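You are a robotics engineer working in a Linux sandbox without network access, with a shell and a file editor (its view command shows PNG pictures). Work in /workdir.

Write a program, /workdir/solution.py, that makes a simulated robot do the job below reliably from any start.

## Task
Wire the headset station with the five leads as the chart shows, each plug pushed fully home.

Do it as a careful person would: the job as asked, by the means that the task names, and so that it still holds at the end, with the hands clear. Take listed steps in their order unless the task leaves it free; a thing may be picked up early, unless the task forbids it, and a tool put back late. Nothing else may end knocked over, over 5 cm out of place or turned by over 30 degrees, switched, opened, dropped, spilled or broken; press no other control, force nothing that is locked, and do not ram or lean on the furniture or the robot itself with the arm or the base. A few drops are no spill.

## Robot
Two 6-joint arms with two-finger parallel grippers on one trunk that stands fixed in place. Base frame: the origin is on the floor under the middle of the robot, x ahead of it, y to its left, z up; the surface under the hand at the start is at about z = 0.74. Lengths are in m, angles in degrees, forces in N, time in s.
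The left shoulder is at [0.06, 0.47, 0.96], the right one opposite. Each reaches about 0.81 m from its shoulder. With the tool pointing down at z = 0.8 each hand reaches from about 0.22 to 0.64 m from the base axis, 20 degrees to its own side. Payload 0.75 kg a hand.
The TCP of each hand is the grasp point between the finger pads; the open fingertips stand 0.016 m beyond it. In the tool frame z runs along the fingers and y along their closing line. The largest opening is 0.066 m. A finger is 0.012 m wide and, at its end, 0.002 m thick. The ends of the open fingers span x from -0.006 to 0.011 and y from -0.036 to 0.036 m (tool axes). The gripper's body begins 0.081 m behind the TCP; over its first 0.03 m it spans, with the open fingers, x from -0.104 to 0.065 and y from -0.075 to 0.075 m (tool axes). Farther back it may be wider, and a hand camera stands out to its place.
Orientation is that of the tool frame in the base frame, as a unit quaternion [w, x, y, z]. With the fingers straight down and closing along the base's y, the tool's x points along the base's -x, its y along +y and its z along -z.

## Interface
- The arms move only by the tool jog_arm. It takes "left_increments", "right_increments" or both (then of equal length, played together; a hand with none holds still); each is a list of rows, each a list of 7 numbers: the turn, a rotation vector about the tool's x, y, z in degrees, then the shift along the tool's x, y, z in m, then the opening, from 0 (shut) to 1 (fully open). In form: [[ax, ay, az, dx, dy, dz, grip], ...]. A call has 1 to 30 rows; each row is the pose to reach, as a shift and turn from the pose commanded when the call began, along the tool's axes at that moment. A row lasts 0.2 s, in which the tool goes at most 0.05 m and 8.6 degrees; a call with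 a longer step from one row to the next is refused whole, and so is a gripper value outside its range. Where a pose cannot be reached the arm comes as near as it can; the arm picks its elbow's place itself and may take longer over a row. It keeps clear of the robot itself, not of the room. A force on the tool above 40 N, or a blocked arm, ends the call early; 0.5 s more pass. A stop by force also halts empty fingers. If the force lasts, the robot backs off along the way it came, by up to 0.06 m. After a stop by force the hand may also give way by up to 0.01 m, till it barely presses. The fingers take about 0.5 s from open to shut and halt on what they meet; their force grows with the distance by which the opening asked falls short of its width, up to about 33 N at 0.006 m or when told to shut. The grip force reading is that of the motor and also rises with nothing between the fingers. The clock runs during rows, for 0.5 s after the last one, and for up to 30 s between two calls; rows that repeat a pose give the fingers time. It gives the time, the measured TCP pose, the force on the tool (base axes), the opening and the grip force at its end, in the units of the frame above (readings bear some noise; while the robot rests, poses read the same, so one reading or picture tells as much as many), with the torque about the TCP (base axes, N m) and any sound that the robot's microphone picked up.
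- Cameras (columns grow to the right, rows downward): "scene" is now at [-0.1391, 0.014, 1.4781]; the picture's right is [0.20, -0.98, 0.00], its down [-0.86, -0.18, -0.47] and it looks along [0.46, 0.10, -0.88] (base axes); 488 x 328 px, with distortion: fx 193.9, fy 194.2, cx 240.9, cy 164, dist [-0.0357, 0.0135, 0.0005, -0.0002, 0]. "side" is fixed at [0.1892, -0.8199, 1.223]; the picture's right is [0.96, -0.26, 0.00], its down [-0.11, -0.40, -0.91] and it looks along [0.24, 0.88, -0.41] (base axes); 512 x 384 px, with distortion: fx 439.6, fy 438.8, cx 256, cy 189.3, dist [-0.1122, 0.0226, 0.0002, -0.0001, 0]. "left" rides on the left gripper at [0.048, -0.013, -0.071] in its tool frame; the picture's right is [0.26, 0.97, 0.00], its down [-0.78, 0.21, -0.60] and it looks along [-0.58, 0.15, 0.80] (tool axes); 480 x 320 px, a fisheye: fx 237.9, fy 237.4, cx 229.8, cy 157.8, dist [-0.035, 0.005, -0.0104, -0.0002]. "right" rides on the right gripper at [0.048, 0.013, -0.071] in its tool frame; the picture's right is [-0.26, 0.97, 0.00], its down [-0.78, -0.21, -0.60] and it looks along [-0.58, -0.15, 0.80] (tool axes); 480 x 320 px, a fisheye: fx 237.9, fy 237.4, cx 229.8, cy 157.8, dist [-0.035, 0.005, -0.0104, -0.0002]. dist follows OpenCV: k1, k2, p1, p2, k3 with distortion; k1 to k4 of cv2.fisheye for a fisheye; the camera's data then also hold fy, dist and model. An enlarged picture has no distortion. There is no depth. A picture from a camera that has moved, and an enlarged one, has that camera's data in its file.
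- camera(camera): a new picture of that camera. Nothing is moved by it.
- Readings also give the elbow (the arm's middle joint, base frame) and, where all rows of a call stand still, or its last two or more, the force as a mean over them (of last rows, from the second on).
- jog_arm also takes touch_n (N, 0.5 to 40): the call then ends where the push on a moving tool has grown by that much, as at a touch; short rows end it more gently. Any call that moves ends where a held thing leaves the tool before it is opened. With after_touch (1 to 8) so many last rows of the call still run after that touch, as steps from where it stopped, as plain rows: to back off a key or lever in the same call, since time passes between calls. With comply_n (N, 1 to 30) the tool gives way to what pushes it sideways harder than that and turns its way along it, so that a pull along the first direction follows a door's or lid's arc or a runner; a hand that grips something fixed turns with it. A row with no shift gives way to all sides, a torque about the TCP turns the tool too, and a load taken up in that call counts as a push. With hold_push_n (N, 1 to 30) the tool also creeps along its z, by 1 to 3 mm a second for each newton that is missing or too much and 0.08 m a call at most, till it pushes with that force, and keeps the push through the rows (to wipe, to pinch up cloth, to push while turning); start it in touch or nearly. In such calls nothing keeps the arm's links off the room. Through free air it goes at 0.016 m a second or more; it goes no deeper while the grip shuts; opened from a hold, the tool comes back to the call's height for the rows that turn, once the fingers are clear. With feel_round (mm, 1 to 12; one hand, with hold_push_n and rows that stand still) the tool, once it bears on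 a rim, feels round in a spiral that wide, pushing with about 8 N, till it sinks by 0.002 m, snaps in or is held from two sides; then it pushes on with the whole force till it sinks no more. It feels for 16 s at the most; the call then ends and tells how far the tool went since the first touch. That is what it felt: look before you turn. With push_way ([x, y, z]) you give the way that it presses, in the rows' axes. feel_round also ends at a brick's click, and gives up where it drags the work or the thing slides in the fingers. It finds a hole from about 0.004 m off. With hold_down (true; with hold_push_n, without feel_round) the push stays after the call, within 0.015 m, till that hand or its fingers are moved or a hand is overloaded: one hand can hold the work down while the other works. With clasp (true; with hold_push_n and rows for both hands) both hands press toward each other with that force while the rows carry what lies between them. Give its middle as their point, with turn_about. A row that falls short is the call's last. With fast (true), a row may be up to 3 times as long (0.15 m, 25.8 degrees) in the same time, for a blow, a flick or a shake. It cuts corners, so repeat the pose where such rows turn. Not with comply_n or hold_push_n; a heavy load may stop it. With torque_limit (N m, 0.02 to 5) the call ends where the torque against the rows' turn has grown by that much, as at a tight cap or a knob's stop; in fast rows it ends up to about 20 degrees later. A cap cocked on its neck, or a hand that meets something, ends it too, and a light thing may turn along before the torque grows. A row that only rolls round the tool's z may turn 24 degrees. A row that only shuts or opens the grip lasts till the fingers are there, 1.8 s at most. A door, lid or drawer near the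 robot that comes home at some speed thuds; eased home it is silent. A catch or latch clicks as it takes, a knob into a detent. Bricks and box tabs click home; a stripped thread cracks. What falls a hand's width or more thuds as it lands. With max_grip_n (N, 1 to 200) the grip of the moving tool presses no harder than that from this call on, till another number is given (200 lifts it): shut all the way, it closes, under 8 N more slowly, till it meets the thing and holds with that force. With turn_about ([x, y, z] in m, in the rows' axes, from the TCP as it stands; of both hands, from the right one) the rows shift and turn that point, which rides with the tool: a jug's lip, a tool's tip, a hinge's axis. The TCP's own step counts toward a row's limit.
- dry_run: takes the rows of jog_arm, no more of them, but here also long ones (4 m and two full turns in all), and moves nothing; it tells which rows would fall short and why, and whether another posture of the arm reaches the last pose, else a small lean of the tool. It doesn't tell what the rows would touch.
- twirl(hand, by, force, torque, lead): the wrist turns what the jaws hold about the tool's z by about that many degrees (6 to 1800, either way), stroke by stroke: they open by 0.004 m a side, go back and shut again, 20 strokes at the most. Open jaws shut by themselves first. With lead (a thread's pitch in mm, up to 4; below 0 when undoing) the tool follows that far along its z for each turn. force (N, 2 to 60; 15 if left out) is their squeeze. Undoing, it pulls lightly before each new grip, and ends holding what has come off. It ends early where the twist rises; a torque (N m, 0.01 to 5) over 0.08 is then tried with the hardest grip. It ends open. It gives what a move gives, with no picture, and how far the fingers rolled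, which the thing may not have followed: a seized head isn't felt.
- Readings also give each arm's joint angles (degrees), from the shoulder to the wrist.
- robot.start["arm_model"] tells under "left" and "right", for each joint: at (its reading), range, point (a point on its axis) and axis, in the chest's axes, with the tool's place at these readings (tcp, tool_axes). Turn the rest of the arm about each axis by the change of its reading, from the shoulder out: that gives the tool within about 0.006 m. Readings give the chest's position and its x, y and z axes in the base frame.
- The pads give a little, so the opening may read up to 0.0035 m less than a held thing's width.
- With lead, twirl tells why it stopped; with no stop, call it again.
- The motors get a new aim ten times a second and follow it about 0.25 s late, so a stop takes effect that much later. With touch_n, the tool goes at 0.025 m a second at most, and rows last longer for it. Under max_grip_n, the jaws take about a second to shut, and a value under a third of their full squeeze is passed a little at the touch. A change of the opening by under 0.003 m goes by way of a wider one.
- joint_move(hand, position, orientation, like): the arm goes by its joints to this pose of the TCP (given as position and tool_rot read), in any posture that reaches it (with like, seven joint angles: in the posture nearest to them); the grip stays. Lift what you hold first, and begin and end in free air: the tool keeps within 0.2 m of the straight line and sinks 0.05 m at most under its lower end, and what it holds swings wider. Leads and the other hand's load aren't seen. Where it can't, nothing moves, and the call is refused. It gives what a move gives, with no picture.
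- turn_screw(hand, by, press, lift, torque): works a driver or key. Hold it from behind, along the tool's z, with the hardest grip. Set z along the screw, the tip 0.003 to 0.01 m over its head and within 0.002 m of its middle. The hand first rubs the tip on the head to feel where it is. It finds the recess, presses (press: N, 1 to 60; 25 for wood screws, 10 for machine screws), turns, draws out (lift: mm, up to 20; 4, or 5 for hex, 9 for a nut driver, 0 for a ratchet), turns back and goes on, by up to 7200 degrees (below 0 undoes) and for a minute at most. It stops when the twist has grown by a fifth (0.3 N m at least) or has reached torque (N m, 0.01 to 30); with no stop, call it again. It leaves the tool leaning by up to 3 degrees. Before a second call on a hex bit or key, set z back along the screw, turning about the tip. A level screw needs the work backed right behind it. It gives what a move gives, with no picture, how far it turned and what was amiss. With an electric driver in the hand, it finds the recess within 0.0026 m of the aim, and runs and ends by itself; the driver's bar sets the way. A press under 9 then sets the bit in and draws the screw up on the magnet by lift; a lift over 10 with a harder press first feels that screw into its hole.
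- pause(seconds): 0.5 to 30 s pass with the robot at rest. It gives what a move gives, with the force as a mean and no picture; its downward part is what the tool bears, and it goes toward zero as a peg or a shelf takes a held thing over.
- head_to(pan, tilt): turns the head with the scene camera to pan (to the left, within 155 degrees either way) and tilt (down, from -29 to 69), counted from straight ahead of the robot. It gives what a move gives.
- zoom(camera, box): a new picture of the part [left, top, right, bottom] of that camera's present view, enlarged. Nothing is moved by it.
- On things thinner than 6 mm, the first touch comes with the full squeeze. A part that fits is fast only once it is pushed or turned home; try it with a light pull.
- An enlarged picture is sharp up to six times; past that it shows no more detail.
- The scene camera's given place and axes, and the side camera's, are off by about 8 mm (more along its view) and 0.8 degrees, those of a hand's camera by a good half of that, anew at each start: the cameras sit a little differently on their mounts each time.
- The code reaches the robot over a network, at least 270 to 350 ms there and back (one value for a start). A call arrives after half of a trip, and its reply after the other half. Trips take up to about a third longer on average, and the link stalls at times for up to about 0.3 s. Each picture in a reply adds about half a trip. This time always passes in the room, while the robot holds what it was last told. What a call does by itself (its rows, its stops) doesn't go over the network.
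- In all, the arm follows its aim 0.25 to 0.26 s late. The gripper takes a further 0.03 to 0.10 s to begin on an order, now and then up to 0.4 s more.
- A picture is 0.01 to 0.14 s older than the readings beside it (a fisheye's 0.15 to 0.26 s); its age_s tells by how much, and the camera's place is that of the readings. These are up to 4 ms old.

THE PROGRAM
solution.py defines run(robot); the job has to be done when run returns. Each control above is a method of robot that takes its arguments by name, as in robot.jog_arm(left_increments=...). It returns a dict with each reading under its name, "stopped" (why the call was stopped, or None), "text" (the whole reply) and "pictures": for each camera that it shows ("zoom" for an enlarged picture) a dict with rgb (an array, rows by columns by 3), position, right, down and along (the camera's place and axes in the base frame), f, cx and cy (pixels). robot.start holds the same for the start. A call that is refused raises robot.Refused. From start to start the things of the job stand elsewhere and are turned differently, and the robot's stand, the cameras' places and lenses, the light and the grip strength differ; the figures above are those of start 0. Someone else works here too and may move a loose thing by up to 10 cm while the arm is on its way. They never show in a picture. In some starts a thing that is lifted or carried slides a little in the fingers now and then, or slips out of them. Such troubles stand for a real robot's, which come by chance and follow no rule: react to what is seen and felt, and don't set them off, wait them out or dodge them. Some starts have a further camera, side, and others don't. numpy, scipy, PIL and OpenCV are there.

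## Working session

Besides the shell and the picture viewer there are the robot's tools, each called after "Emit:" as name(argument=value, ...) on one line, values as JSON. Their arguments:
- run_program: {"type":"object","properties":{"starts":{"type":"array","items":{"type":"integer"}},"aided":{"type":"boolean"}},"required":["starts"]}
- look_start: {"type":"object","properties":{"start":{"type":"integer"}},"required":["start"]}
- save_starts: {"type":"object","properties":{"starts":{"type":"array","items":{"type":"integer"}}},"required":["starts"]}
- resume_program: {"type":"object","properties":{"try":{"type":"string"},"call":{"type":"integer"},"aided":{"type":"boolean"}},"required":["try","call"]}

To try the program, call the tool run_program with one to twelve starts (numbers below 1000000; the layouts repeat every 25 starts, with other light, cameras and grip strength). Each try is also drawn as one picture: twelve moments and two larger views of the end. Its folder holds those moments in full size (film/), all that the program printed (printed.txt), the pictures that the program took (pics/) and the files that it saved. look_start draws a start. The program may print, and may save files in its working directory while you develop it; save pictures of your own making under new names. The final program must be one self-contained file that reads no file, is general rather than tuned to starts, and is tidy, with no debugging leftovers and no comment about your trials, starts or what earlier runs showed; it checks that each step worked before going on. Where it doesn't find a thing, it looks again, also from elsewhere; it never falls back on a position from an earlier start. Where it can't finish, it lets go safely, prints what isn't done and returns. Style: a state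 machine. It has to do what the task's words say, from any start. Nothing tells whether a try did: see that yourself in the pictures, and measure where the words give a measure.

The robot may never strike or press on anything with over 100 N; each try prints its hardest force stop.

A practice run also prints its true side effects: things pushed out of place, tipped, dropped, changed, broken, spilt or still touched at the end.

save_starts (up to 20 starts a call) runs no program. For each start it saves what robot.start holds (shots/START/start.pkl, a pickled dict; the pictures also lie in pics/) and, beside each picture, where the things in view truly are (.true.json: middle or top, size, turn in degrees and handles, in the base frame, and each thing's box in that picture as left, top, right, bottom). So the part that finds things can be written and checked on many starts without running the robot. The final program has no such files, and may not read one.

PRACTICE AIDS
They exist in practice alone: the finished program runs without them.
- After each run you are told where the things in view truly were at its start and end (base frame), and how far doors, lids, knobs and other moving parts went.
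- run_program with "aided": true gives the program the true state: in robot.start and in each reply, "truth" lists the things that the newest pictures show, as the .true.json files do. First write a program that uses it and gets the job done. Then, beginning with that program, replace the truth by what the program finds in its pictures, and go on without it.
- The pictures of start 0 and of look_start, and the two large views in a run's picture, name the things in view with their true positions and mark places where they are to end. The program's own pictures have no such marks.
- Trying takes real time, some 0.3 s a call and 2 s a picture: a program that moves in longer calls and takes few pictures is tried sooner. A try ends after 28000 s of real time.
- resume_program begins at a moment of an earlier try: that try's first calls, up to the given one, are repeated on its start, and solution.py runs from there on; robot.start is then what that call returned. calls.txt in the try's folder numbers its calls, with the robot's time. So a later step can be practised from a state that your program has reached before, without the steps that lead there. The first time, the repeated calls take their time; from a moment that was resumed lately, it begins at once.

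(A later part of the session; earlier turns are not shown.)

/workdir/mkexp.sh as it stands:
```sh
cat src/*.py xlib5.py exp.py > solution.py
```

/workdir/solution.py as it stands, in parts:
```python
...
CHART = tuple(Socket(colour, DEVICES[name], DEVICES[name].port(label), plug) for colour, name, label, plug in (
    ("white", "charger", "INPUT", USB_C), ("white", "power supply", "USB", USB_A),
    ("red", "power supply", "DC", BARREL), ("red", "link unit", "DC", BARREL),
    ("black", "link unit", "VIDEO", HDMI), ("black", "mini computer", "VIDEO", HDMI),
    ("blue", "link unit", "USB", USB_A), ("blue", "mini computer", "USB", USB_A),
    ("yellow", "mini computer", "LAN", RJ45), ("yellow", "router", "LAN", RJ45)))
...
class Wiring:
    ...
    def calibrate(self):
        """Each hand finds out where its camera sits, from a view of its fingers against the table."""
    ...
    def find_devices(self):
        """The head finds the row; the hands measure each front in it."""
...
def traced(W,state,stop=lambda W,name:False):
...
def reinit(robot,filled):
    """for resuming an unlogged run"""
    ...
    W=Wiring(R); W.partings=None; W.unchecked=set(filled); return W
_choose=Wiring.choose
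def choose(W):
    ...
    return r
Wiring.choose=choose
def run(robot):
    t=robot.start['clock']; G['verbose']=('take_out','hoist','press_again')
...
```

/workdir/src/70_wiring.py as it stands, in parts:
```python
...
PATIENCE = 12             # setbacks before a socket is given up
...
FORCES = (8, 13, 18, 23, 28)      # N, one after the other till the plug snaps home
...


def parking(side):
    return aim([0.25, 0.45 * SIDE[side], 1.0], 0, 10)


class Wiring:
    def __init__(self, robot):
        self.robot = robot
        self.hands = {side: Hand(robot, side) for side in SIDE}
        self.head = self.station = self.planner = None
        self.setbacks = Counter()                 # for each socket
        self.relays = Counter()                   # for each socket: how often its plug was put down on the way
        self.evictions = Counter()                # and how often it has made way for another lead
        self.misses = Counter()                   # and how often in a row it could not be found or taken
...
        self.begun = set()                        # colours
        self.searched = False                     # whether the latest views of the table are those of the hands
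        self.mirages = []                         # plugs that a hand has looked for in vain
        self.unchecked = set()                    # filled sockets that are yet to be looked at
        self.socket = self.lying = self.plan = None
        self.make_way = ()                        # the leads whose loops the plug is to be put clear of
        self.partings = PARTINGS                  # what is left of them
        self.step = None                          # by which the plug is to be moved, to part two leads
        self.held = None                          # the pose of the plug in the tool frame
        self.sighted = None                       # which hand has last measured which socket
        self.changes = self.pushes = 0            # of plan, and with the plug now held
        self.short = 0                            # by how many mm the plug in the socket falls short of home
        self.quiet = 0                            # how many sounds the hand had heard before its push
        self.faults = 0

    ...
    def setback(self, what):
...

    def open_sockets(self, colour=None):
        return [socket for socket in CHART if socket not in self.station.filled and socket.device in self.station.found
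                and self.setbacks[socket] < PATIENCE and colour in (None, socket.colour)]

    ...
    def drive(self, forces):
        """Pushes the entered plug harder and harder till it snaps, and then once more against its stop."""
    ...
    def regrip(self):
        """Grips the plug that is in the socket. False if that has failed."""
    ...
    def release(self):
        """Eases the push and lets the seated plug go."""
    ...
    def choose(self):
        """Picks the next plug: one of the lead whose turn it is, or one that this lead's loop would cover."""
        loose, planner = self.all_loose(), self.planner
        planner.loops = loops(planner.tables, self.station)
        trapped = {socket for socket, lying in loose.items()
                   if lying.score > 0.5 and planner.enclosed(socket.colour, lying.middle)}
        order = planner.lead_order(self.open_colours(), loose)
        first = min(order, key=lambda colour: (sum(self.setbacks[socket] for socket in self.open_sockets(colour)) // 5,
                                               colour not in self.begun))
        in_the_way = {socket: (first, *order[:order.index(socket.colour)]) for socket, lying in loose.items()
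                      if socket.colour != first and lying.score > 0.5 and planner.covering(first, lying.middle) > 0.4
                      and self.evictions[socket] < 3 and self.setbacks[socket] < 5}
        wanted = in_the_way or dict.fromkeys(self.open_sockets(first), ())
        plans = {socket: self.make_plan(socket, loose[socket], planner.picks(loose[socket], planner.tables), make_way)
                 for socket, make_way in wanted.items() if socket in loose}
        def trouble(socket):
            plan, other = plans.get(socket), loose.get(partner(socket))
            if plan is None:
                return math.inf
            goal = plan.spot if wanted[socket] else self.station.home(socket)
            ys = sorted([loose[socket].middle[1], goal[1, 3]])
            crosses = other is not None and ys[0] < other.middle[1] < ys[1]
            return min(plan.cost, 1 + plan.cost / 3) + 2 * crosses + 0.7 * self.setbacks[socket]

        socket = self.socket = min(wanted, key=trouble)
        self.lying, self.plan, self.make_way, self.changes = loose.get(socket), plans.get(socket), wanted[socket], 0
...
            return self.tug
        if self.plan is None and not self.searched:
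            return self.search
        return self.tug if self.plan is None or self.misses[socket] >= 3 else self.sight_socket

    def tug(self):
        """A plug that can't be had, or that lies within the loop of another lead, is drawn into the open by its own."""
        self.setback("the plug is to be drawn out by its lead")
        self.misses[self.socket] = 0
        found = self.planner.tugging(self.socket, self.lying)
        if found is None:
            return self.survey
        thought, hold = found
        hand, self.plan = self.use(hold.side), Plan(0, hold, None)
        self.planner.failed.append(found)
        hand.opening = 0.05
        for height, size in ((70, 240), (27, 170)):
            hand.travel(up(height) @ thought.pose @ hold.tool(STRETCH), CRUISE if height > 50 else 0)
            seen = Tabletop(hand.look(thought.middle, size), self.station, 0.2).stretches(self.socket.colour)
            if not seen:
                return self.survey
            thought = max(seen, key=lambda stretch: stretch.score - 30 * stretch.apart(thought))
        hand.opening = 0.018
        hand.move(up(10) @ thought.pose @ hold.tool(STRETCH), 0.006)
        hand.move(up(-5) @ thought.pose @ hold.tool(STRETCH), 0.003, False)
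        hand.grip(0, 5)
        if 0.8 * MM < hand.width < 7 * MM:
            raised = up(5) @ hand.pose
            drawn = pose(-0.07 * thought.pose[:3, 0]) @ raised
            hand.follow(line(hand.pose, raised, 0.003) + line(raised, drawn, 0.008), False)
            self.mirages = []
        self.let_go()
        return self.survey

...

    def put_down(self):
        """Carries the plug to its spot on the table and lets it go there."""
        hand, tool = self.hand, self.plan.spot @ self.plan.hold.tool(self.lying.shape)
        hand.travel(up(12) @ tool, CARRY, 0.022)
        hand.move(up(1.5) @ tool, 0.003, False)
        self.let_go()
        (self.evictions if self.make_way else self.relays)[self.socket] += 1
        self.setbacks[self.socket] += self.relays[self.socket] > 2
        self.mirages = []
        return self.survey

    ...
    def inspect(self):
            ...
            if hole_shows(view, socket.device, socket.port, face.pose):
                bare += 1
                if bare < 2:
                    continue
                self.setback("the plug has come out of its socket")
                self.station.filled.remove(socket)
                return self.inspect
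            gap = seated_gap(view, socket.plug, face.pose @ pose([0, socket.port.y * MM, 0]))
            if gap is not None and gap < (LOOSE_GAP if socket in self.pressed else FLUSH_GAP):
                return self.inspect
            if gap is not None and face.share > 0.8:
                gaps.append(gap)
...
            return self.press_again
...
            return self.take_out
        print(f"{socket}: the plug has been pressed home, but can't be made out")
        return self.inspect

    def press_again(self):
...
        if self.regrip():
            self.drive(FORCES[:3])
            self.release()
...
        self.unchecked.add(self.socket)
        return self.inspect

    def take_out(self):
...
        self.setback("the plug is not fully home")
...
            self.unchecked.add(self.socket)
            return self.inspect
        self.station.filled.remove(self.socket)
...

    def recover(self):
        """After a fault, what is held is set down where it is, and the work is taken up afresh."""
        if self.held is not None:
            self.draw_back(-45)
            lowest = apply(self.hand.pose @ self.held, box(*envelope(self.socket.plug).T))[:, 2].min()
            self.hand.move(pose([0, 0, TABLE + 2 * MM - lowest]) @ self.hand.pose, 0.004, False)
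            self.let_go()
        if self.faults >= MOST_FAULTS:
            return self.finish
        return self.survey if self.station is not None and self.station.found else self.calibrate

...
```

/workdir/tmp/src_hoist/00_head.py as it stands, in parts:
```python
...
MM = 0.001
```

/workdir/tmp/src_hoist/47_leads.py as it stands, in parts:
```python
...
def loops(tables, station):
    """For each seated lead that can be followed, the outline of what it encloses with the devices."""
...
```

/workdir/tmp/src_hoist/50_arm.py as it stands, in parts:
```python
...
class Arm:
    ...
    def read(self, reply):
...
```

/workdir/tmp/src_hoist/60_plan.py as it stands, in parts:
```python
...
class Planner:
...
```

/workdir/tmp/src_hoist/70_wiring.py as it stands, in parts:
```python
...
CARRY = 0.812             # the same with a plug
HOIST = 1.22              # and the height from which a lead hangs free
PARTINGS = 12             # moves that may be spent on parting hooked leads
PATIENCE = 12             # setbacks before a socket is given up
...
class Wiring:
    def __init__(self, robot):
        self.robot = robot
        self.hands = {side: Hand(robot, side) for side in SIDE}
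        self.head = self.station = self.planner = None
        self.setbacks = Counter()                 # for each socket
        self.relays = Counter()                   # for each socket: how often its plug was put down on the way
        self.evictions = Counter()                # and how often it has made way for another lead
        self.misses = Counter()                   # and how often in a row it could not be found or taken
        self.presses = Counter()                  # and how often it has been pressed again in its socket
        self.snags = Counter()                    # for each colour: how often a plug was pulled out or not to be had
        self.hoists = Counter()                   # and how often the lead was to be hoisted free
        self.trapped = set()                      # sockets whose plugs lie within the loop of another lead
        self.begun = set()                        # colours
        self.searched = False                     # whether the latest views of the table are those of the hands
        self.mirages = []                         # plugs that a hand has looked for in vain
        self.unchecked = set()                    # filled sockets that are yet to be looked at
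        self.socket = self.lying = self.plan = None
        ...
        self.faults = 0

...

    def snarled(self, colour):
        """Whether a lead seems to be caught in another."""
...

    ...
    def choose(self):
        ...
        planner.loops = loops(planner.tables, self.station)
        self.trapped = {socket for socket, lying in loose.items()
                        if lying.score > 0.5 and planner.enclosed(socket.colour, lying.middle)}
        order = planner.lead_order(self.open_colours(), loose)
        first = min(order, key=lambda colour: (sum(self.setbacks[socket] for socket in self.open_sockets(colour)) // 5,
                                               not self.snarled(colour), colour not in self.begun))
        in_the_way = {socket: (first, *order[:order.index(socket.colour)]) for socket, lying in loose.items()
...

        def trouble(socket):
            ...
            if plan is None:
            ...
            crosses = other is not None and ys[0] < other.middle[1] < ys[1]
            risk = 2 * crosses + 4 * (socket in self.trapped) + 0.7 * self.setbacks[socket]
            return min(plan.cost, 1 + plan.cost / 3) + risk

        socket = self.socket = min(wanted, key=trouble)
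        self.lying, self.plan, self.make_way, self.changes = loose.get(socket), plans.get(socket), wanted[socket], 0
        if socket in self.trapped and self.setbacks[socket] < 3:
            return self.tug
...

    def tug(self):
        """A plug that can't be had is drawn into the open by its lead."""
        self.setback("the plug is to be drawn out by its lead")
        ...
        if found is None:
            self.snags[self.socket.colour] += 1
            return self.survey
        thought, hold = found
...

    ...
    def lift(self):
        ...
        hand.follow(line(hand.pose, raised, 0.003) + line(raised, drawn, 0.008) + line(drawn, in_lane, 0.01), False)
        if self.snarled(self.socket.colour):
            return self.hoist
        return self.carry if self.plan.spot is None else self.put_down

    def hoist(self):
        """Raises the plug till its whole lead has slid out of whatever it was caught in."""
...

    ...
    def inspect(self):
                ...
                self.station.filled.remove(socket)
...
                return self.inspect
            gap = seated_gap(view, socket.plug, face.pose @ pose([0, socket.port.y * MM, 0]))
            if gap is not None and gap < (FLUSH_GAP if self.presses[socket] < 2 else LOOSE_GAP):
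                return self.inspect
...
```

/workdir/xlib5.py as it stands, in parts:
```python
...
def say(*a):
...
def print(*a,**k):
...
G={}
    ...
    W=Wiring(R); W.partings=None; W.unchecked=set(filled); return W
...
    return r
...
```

```bash
cd /workdir; cp -r src tmp/src_hoist; python3 - <<'E'
def rep(a,b,n=1):
    global s
    assert s.count(a)==n,(a,s.count(a))
    s=s.replace(a,b)
def cut(a,b,new=''):
    global s
    i=s.index(a); j=s.index(b,i); s=s[:i]+new+s[j:]
p='src/70_wiring.py'; s=open(p).read()
rep('HOIST = 1.22              # and the height from which a lead hangs free\n','')
cut('FLUSH_GAP = 0.7','\n\ndef parking','''FLUSH_GAP = 0.7           # mm between a plug's body and the front, as measured, up to which it is surely home
LOOSE_GAP = 1.2           # and from which it is surely not
''')
cut('        self.presses = Counter()','        self.begun = set()','''        self.pressed = set()                      # sockets in which the plug has been pressed a second time
''')
cut('    def snarled(self','    def open_sockets(self')
rep('''        self.trapped = {socket for socket, lying in loose.items()
                        if lying.score > 0.5 and planner.enclosed(socket.colour, lying.middle)}
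''','''        trapped = {socket for socket, lying in loose.items()
                   if lying.score > 0.5 and planner.enclosed(socket.colour, lying.middle)}
''')
rep('not self.snarled(colour), colour','colour')
rep('''            risk = 2 * crosses + 4 * (socket in self.trapped) + 0.7 * self.setbacks[socket]
            return min(plan.cost, 1 + plan.cost / 3) + risk
''','''            return min(plan.cost, 1 + plan.cost / 3) + 2 * crosses + 0.7 * self.setbacks[socket]
''')
cut('        if socket in self.trapped and','    def tug(self):','''        if socket in trapped and self.setbacks[socket] < 3:
            return self.tug
        if self.plan is None and not self.searched:
            return self.search
        return self.tug if self.plan is None or self.misses[socket] >= 3 else self.sight_socket

''')
rep('''            self.snags[self.socket.colour] += 1
''','')
rep('''        if self.snarled(self.socket.colour):
            return self.hoist
''','')
cut('    def hoist(self):','    def put_down(self):')
rep('''                self.snags[socket.colour] += 1
''','')
rep('(FLUSH_GAP if self.presses[socket] < 2 else LOOSE_GAP)','(LOOSE_GAP if socket in self.pressed else FLUSH_GAP)')
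cut('        self.short = np.median(gaps)','    def recover(self):','''        self.short = np.median(gaps) if gaps else 0
        if socket not in self.pressed:
            return self.press_again
        if len(gaps) > 1:
            return self.take_out
        print(f"{socket}: the plug has been pressed home, but can't be made out")
        return self.inspect

    def press_again(self):
        """A plug that is not seen to lie flush is gripped where it is and pushed against its stop."""
        if self.regrip():
            self.drive(FORCES[:3])
            self.release()
        self.pressed.add(self.socket)
        self.unchecked.add(self.socket)
        return self.inspect

    def take_out(self):
        """A plug that still stands proud is drawn out, to be pushed in anew."""
        self.setback("the plug is not fully home")
        if self.setbacks[self.socket] < PATIENCE and not self.regrip():
            self.unchecked.add(self.socket)
            return self.inspect
        self.station.filled.remove(self.socket)
        return self.inspect if self.held is None else self.align

''')
rep('"""A plug that can\'t be had is drawn into the open by its lead."""','"""A plug that can\'t be had, or that lies within the loop of another lead, is drawn into the open by its own."""')
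open(p,'w').write(s)
p='xlib5.py'; s=open(p).read()
cut('_choose=Wiring.choose','Wiring.choose=choose\n'); rep('Wiring.choose=choose\n','''_enc=Planner.enclosed
def enclosed(s,colour,place):
    r=_enc(s,colour,place)
    if r and G['R'].tag=='choose': say('     enclosed',colour,place/MM)
    return r
Planner.enclosed=enclosed
''')
open(p,'w').write(s)
E
awk 'length>120{print FILENAME": "FNR}' src/*.py; grep -n "snag\|hoist\|snarl\|presses\|self.trapped" src/*.py; sed -n 1,50p src/70_wiring.py; sed -n '/def choose/,/def tug/p' src/70_wiring.py
```

```text
# ---------------------------------------------------------------------------------------------
# The job, as a state machine: each state returns the next one
# ---------------------------------------------------------------------------------------------

CRUISE = 0.86             # height of an empty hand's TCP on its way
CARRY = 0.812             # the same with a plug
PARTINGS = 12             # moves that may be spent on parting hooked leads
PATIENCE = 12             # setbacks before a socket is given up
MOST_FAULTS = 6           # refused calls and the like, before the job is given up
NUDGES = ((0, 0), (0, 1.2), (1.6, 0), (0, -1.6), (-1.6, 0))     # outward and up, in mm, push after push
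FORCES = (8, 13, 18, 23, 28)      # N, one after the other till the plug snaps home
FLUSH_GAP = 0.7           # mm between a plug's body and the front, as measured, up to which it is surely home
LOOSE_GAP = 1.2           # and from which it is surely not


def parking(side):
    return aim([0.25, 0.45 * SIDE[side], 1.0], 0, 10)


class Wiring:
    def __init__(self, robot):
        self.robot = robot
        self.hands = {side: Hand(robot, side) for side in SIDE}
        self.head = self.station = self.planner = None
        self.setbacks = Counter()                 # for each socket
        self.relays = Counter()                   # for each socket: how often its plug was put down on the way
        self.evictions = Counter()                # and how often it has made way for another lead
        self.misses = Counter()                   # and how often in a row it could not be found or taken
        self.pressed = set()                      # sockets in which the plug has been pressed a second time
        self.begun = set()                        # colours
        self.searched = False                     # whether the latest views of the table are those of the hands
        self.mirages = []                         # plugs that a hand has looked for in vain
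        self.unchecked = set()                    # filled sockets that are yet to be looked at
        self.socket = self.lying = self.plan = None
        self.make_way = ()                        # the leads whose loops the plug is to be put clear of
        self.partings = PARTINGS                  # what is left of them
        self.step = None                          # by which the plug is to be moved, to part two leads
        self.held = None                          # the pose of the plug in the tool frame
        self.sighted = None                       # which hand has last measured which socket
        self.changes = self.pushes = 0            # of plan, and with the plug now held
        self.short = 0                            # by how many mm the plug in the socket falls short of home
        self.quiet = 0                            # how many sounds the hand had heard before its push
        self.faults = 0

    def run(self):
        state = self.calibrate
        while state is not None and self.faults < MOST_FAULTS + 2:
            try:
                state = state()
            except (self.robot.Refused, ValueError, cv2.error) as fault:
    def choose(self):
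        """Picks the next plug: one of the lead whose turn it is, or one that this lead's loop would cover."""
        loose, planner = self.all_loose(), self.planner
        planner.loops = loops(planner.tables, self.station)
        trapped = {socket for socket, lying in loose.items()
                   if lying.score > 0.5 and planner.enclosed(socket.colour, lying.middle)}
        order = planner.lead_order(self.open_colours(), loose)
        first = min(order, key=lambda colour: (sum(self.setbacks[socket] for socket in self.open_sockets(colour)) // 5,
                                               colour not in self.begun))
        in_the_way = {socket: (first, *order[:order.index(socket.colour)]) for socket, lying in loose.items()
                      if socket.colour != first and lying.score > 0.5 and planner.covering(first, lying.middle) > 0.4
                      and self.evictions[socket] < 3 and self.setbacks[socket] < 5}
        wanted = in_the_way or dict.fromkeys(self.open_sockets(first), ())
        plans = {socket: self.make_plan(socket, loose[socket], planner.picks(loose[socket], planner.tables), make_way)
                 for socket, make_way in wanted.items() if socket in loose}

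        def trouble(socket):
            plan, other = plans.get(socket), loose.get(partner(socket))
            if plan is None:
                return math.inf
            goal = plan.spot if wanted[socket] else self.station.home(socket)
            ys = sorted([loose[socket].middle[1], goal[1, 3]])
            crosses = other is not None and ys[0] < other.middle[1] < ys[1]
            return min(plan.cost, 1 + plan.cost / 3) + 2 * crosses + 0.7 * self.setbacks[socket]

        socket = self.socket = min(wanted, key=trouble)
        self.lying, self.plan, self.make_way, self.changes = loose.get(socket), plans.get(socket), wanted[socket], 0
        if socket in trapped and self.setbacks[socket] < 3:
            return self.tug
        if self.plan is None and not self.searched:
            return self.search
        return self.tug if self.plan is None or self.misses[socket] >= 3 else self.sight_socket

    def tug(self):
```

```bash
cd /workdir; export OMP_NUM_THREADS=1 OPENBLAS_NUM_THREADS=1; python3 - <<'E'
def rep(a,b,n=1):
    global s
    assert s.count(a)==n,(a,s.count(a))
    s=s.replace(a,b)
p='src/70_wiring.py'; s=open(p).read()
rep('''        planner.loops = loops(planner.tables, self.station)
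        trapped = {socket for socket, lying in loose.items()
                   if lying.score > 0.5 and planner.enclosed(socket.colour, lying.middle)}
''','')
rep('''                 for socket, make_way in wanted.items() if socket in loose}
''','''                 for socket, make_way in wanted.items() if socket in loose}
        planner.loops = loops(planner.tables, self.station)
        trapped = [socket for socket in plans if loose[socket].score > 0.5 and self.setbacks[socket] < 3
                   and planner.enclosed(socket.colour, loose[socket].middle)]
''')
rep('min(wanted, key=trouble)','min(trapped or wanted, key=trouble)')
rep('''        if socket in trapped and self.setbacks[socket] < 3:
            return self.tug
        if self.plan is None and not self.searched:
            return self.search
        return self.tug if self.plan is None or self.misses[socket] >= 3 else self.sight_socket
''','''        if trapped or self.misses[socket] >= 3 or self.plan is None and self.searched:
            return self.tug
        return self.search if self.plan is None else self.sight_socket
''')
open(p,'w').write(s)
E
cat runs/037_start202/printed.txt; python3 tmp/top2.py 037_start207 1 13 -0.45 0.35; cp tmp/m.png tmp/m1.png;  python3 tmp/top2.py 037_start202 0 20 -0.4 0.4
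```

```text
white lead, charger INPUT: the fingers don't get down beside the plug
white lead, charger INPUT: the fingers don't get down beside the plug
black lead, mini computer VIDEO: the fingers don't get down beside the plug
blue lead, link unit USB: the plug has come out of its socket
```

View /workdir/tmp/m1.png

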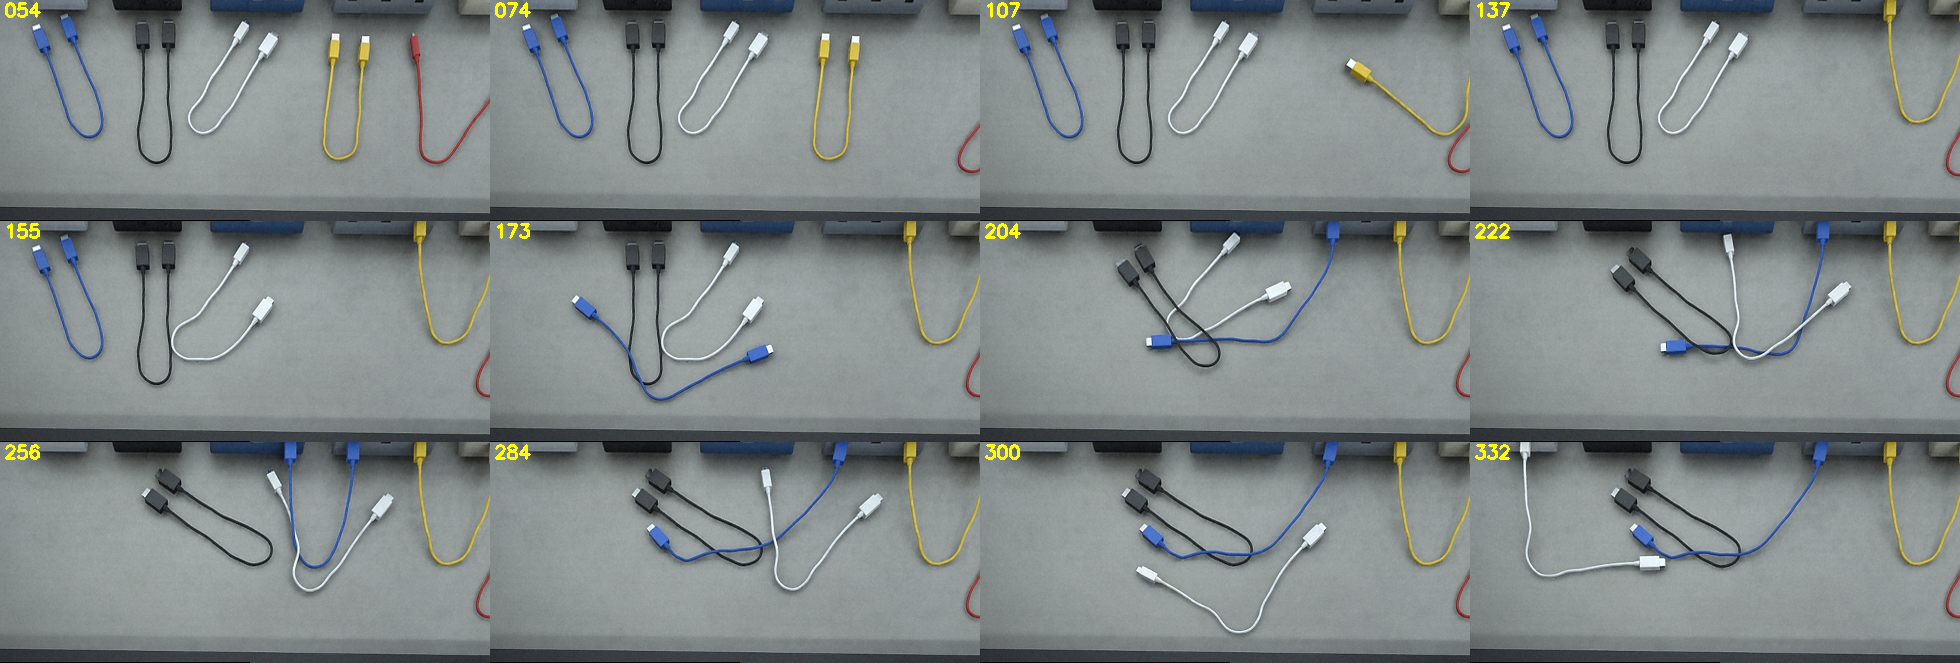

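View /workdir/tmp/m.png

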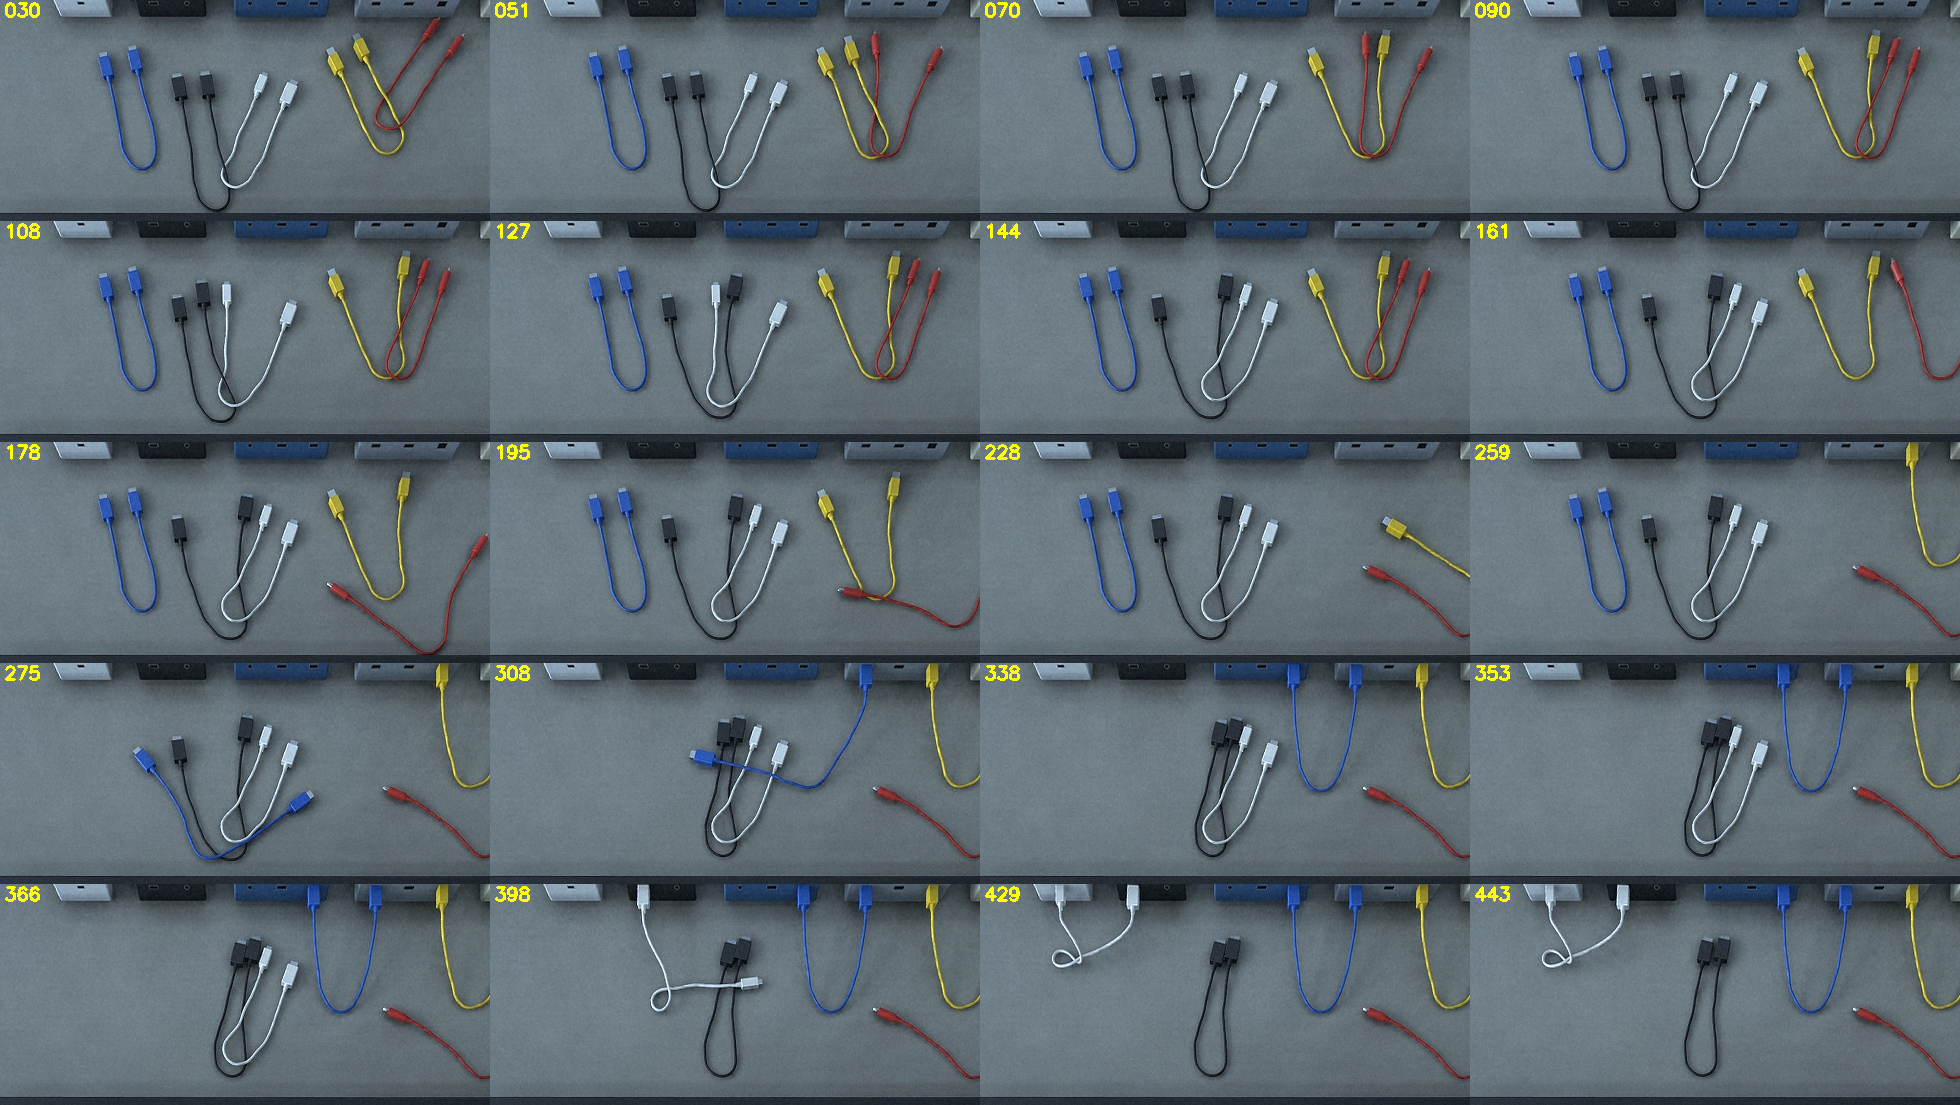

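```bash
cd /workdir; cat > exp.py <<'E'
def run(robot):
    global FLUSH_GAP
    FLUSH_GAP=-5; G['verbose']=('take_out','press_again')
    W=reinit(robot,CHART)
    def first():
        W.calibrate(); W.find_devices(); return W.inspect
    traced(W,first,lambda W,n:n=='survey' and sum(W.setbacks.values())>=6)
E
sh mkexp.sh; python3 -m pyflakes solution.py 2>&1 | head
```

```text
python3.13: No module named pyflakes
```

Emit:
resume_program(try="037_start207", call=505, aided=true)

```text
start 207: the program ran to its end; ended at 1752 s after 229 calls; force stops 0; side effects: none; picture: runs/043_start207/film.png
truly, at the start (base frame, m): white lead middle [0.403, -0.004, 0.743]; white plug middle [0.499, -0.035, 0.744], turned -121.0 degrees; white plug middle [0.48, -0.079, 0.745], turned -123.0 degrees; red lead middle [0.409, -0.367, 0.743]; red plug middle [0.496, -0.307, 0.746], turned -69.0 degrees; red plug middle [0.513, -0.352, 0.746], turned -69.0 degrees; black lead middle [0.375, 0.101, 0.743]; black plug middle [0.491, 0.123, 0.745], turned -87.0 degrees; black plug middle [0.493, 0.081, 0.745], turned -91.0 degrees; blue lead middle [0.397, 0.226, 0.743]; blue plug middle [0.484, 0.286, 0.745], turned -68.0 degrees; blue plug middle [0.502, 0.241, 0.745], turned -68.0 degrees; yellow lead middle [0.369, -0.202, 0.743]; yellow plug middle [0.472, -0.185, 0.746], turned -94.0 degrees; yellow plug middle [0.469, -0.233, 0.746], turned -94.0 degrees
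truly, at the end (base frame, m): white lead middle [0.421, 0.201, 0.756]; white plug middle [0.52, 0.255, 0.768], turned -90.0 degrees; white plug middle [0.519, 0.142, 0.768], turned -91.0 degrees; red lead middle [0.429, 0.041, 0.757]; red plug middle [0.52, -0.01, 0.768], turned -91.0 degrees; red plug middle [0.52, 0.089, 0.768], turned -90.0 degrees; black lead middle [0.413, -0.161, 0.756]; black plug middle [0.519, -0.06, 0.768], turned -90.0 degrees; black plug middle [0.519, -0.26, 0.769], turned -90.0 degrees; blue lead middle [0.42, -0.166, 0.754]; blue plug middle [0.519, -0.11, 0.768], turned -90.0 degrees; blue plug middle [0.519, -0.208, 0.768], turned -90.0 degrees; yellow lead middle [0.424, -0.371, 0.755]; yellow plug middle [0.523, -0.312, 0.768], turned -90.0 degrees; yellow plug middle [0.523, -0.43, 0.768], turned -91.0 degrees
```

```bash
cd /workdir; grep -c press_again runs/043_start207/out.txt; grep " gap \|press_again\|>>" runs/043_start207/out.txt | awk '/press_again/{printf " PRESS "} / gap /{printf "%s:%.1f ",$3,$NF} />>/{printf " [%s] ",$0}' | fold -w 200; echo; cat src/*.py > solution.py; cp solution.py tmp/solution_044.py; python3 -c "
import solution; print('ok')"; wc -l solution.py
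```

```text
10
USB-C:-0.2 USB-C:-0.0 USB-C:0.1 USB-C:-0.1  PRESS USB-C:-0.7 USB-A:-0.2 USB-A:-0.3 USB-A:-0.2 USB-A:-0.2  PRESS USB-A:-0.2 barrel:-0.4 barrel:-0.6 barrel:-0.5 barrel:-0.6  PRESS barrel:-0.5 barrel:-0.
5 barrel:-0.8 barrel:-0.8 barrel:-0.6  PRESS barrel:-0.4 HDMI:-1.2 HDMI:-1.1 HDMI:-1.4 HDMI:-1.2  PRESS HDMI:-1.0 USB-A:-0.5 USB-A:-0.2 USB-A:-0.5 USB-A:-0.4  PRESS USB-A:-0.5 USB-A:1.7 USB-A:1.9 USB-
A:1.8 USB-A:1.9  PRESS USB-A:-0.1 HDMI:-0.8 HDMI:-0.8 HDMI:-1.0 HDMI:-0.4  PRESS HDMI:-0.9 RJ45:0.3 RJ45:0.0 RJ45:0.3 RJ45:0.1  PRESS RJ45:0.1 RJ45:-0.6 RJ45:-0.4 RJ45:-0.5 RJ45:-0.5  PRESS RJ45:-0.7 
ok
2271 solution.py
```

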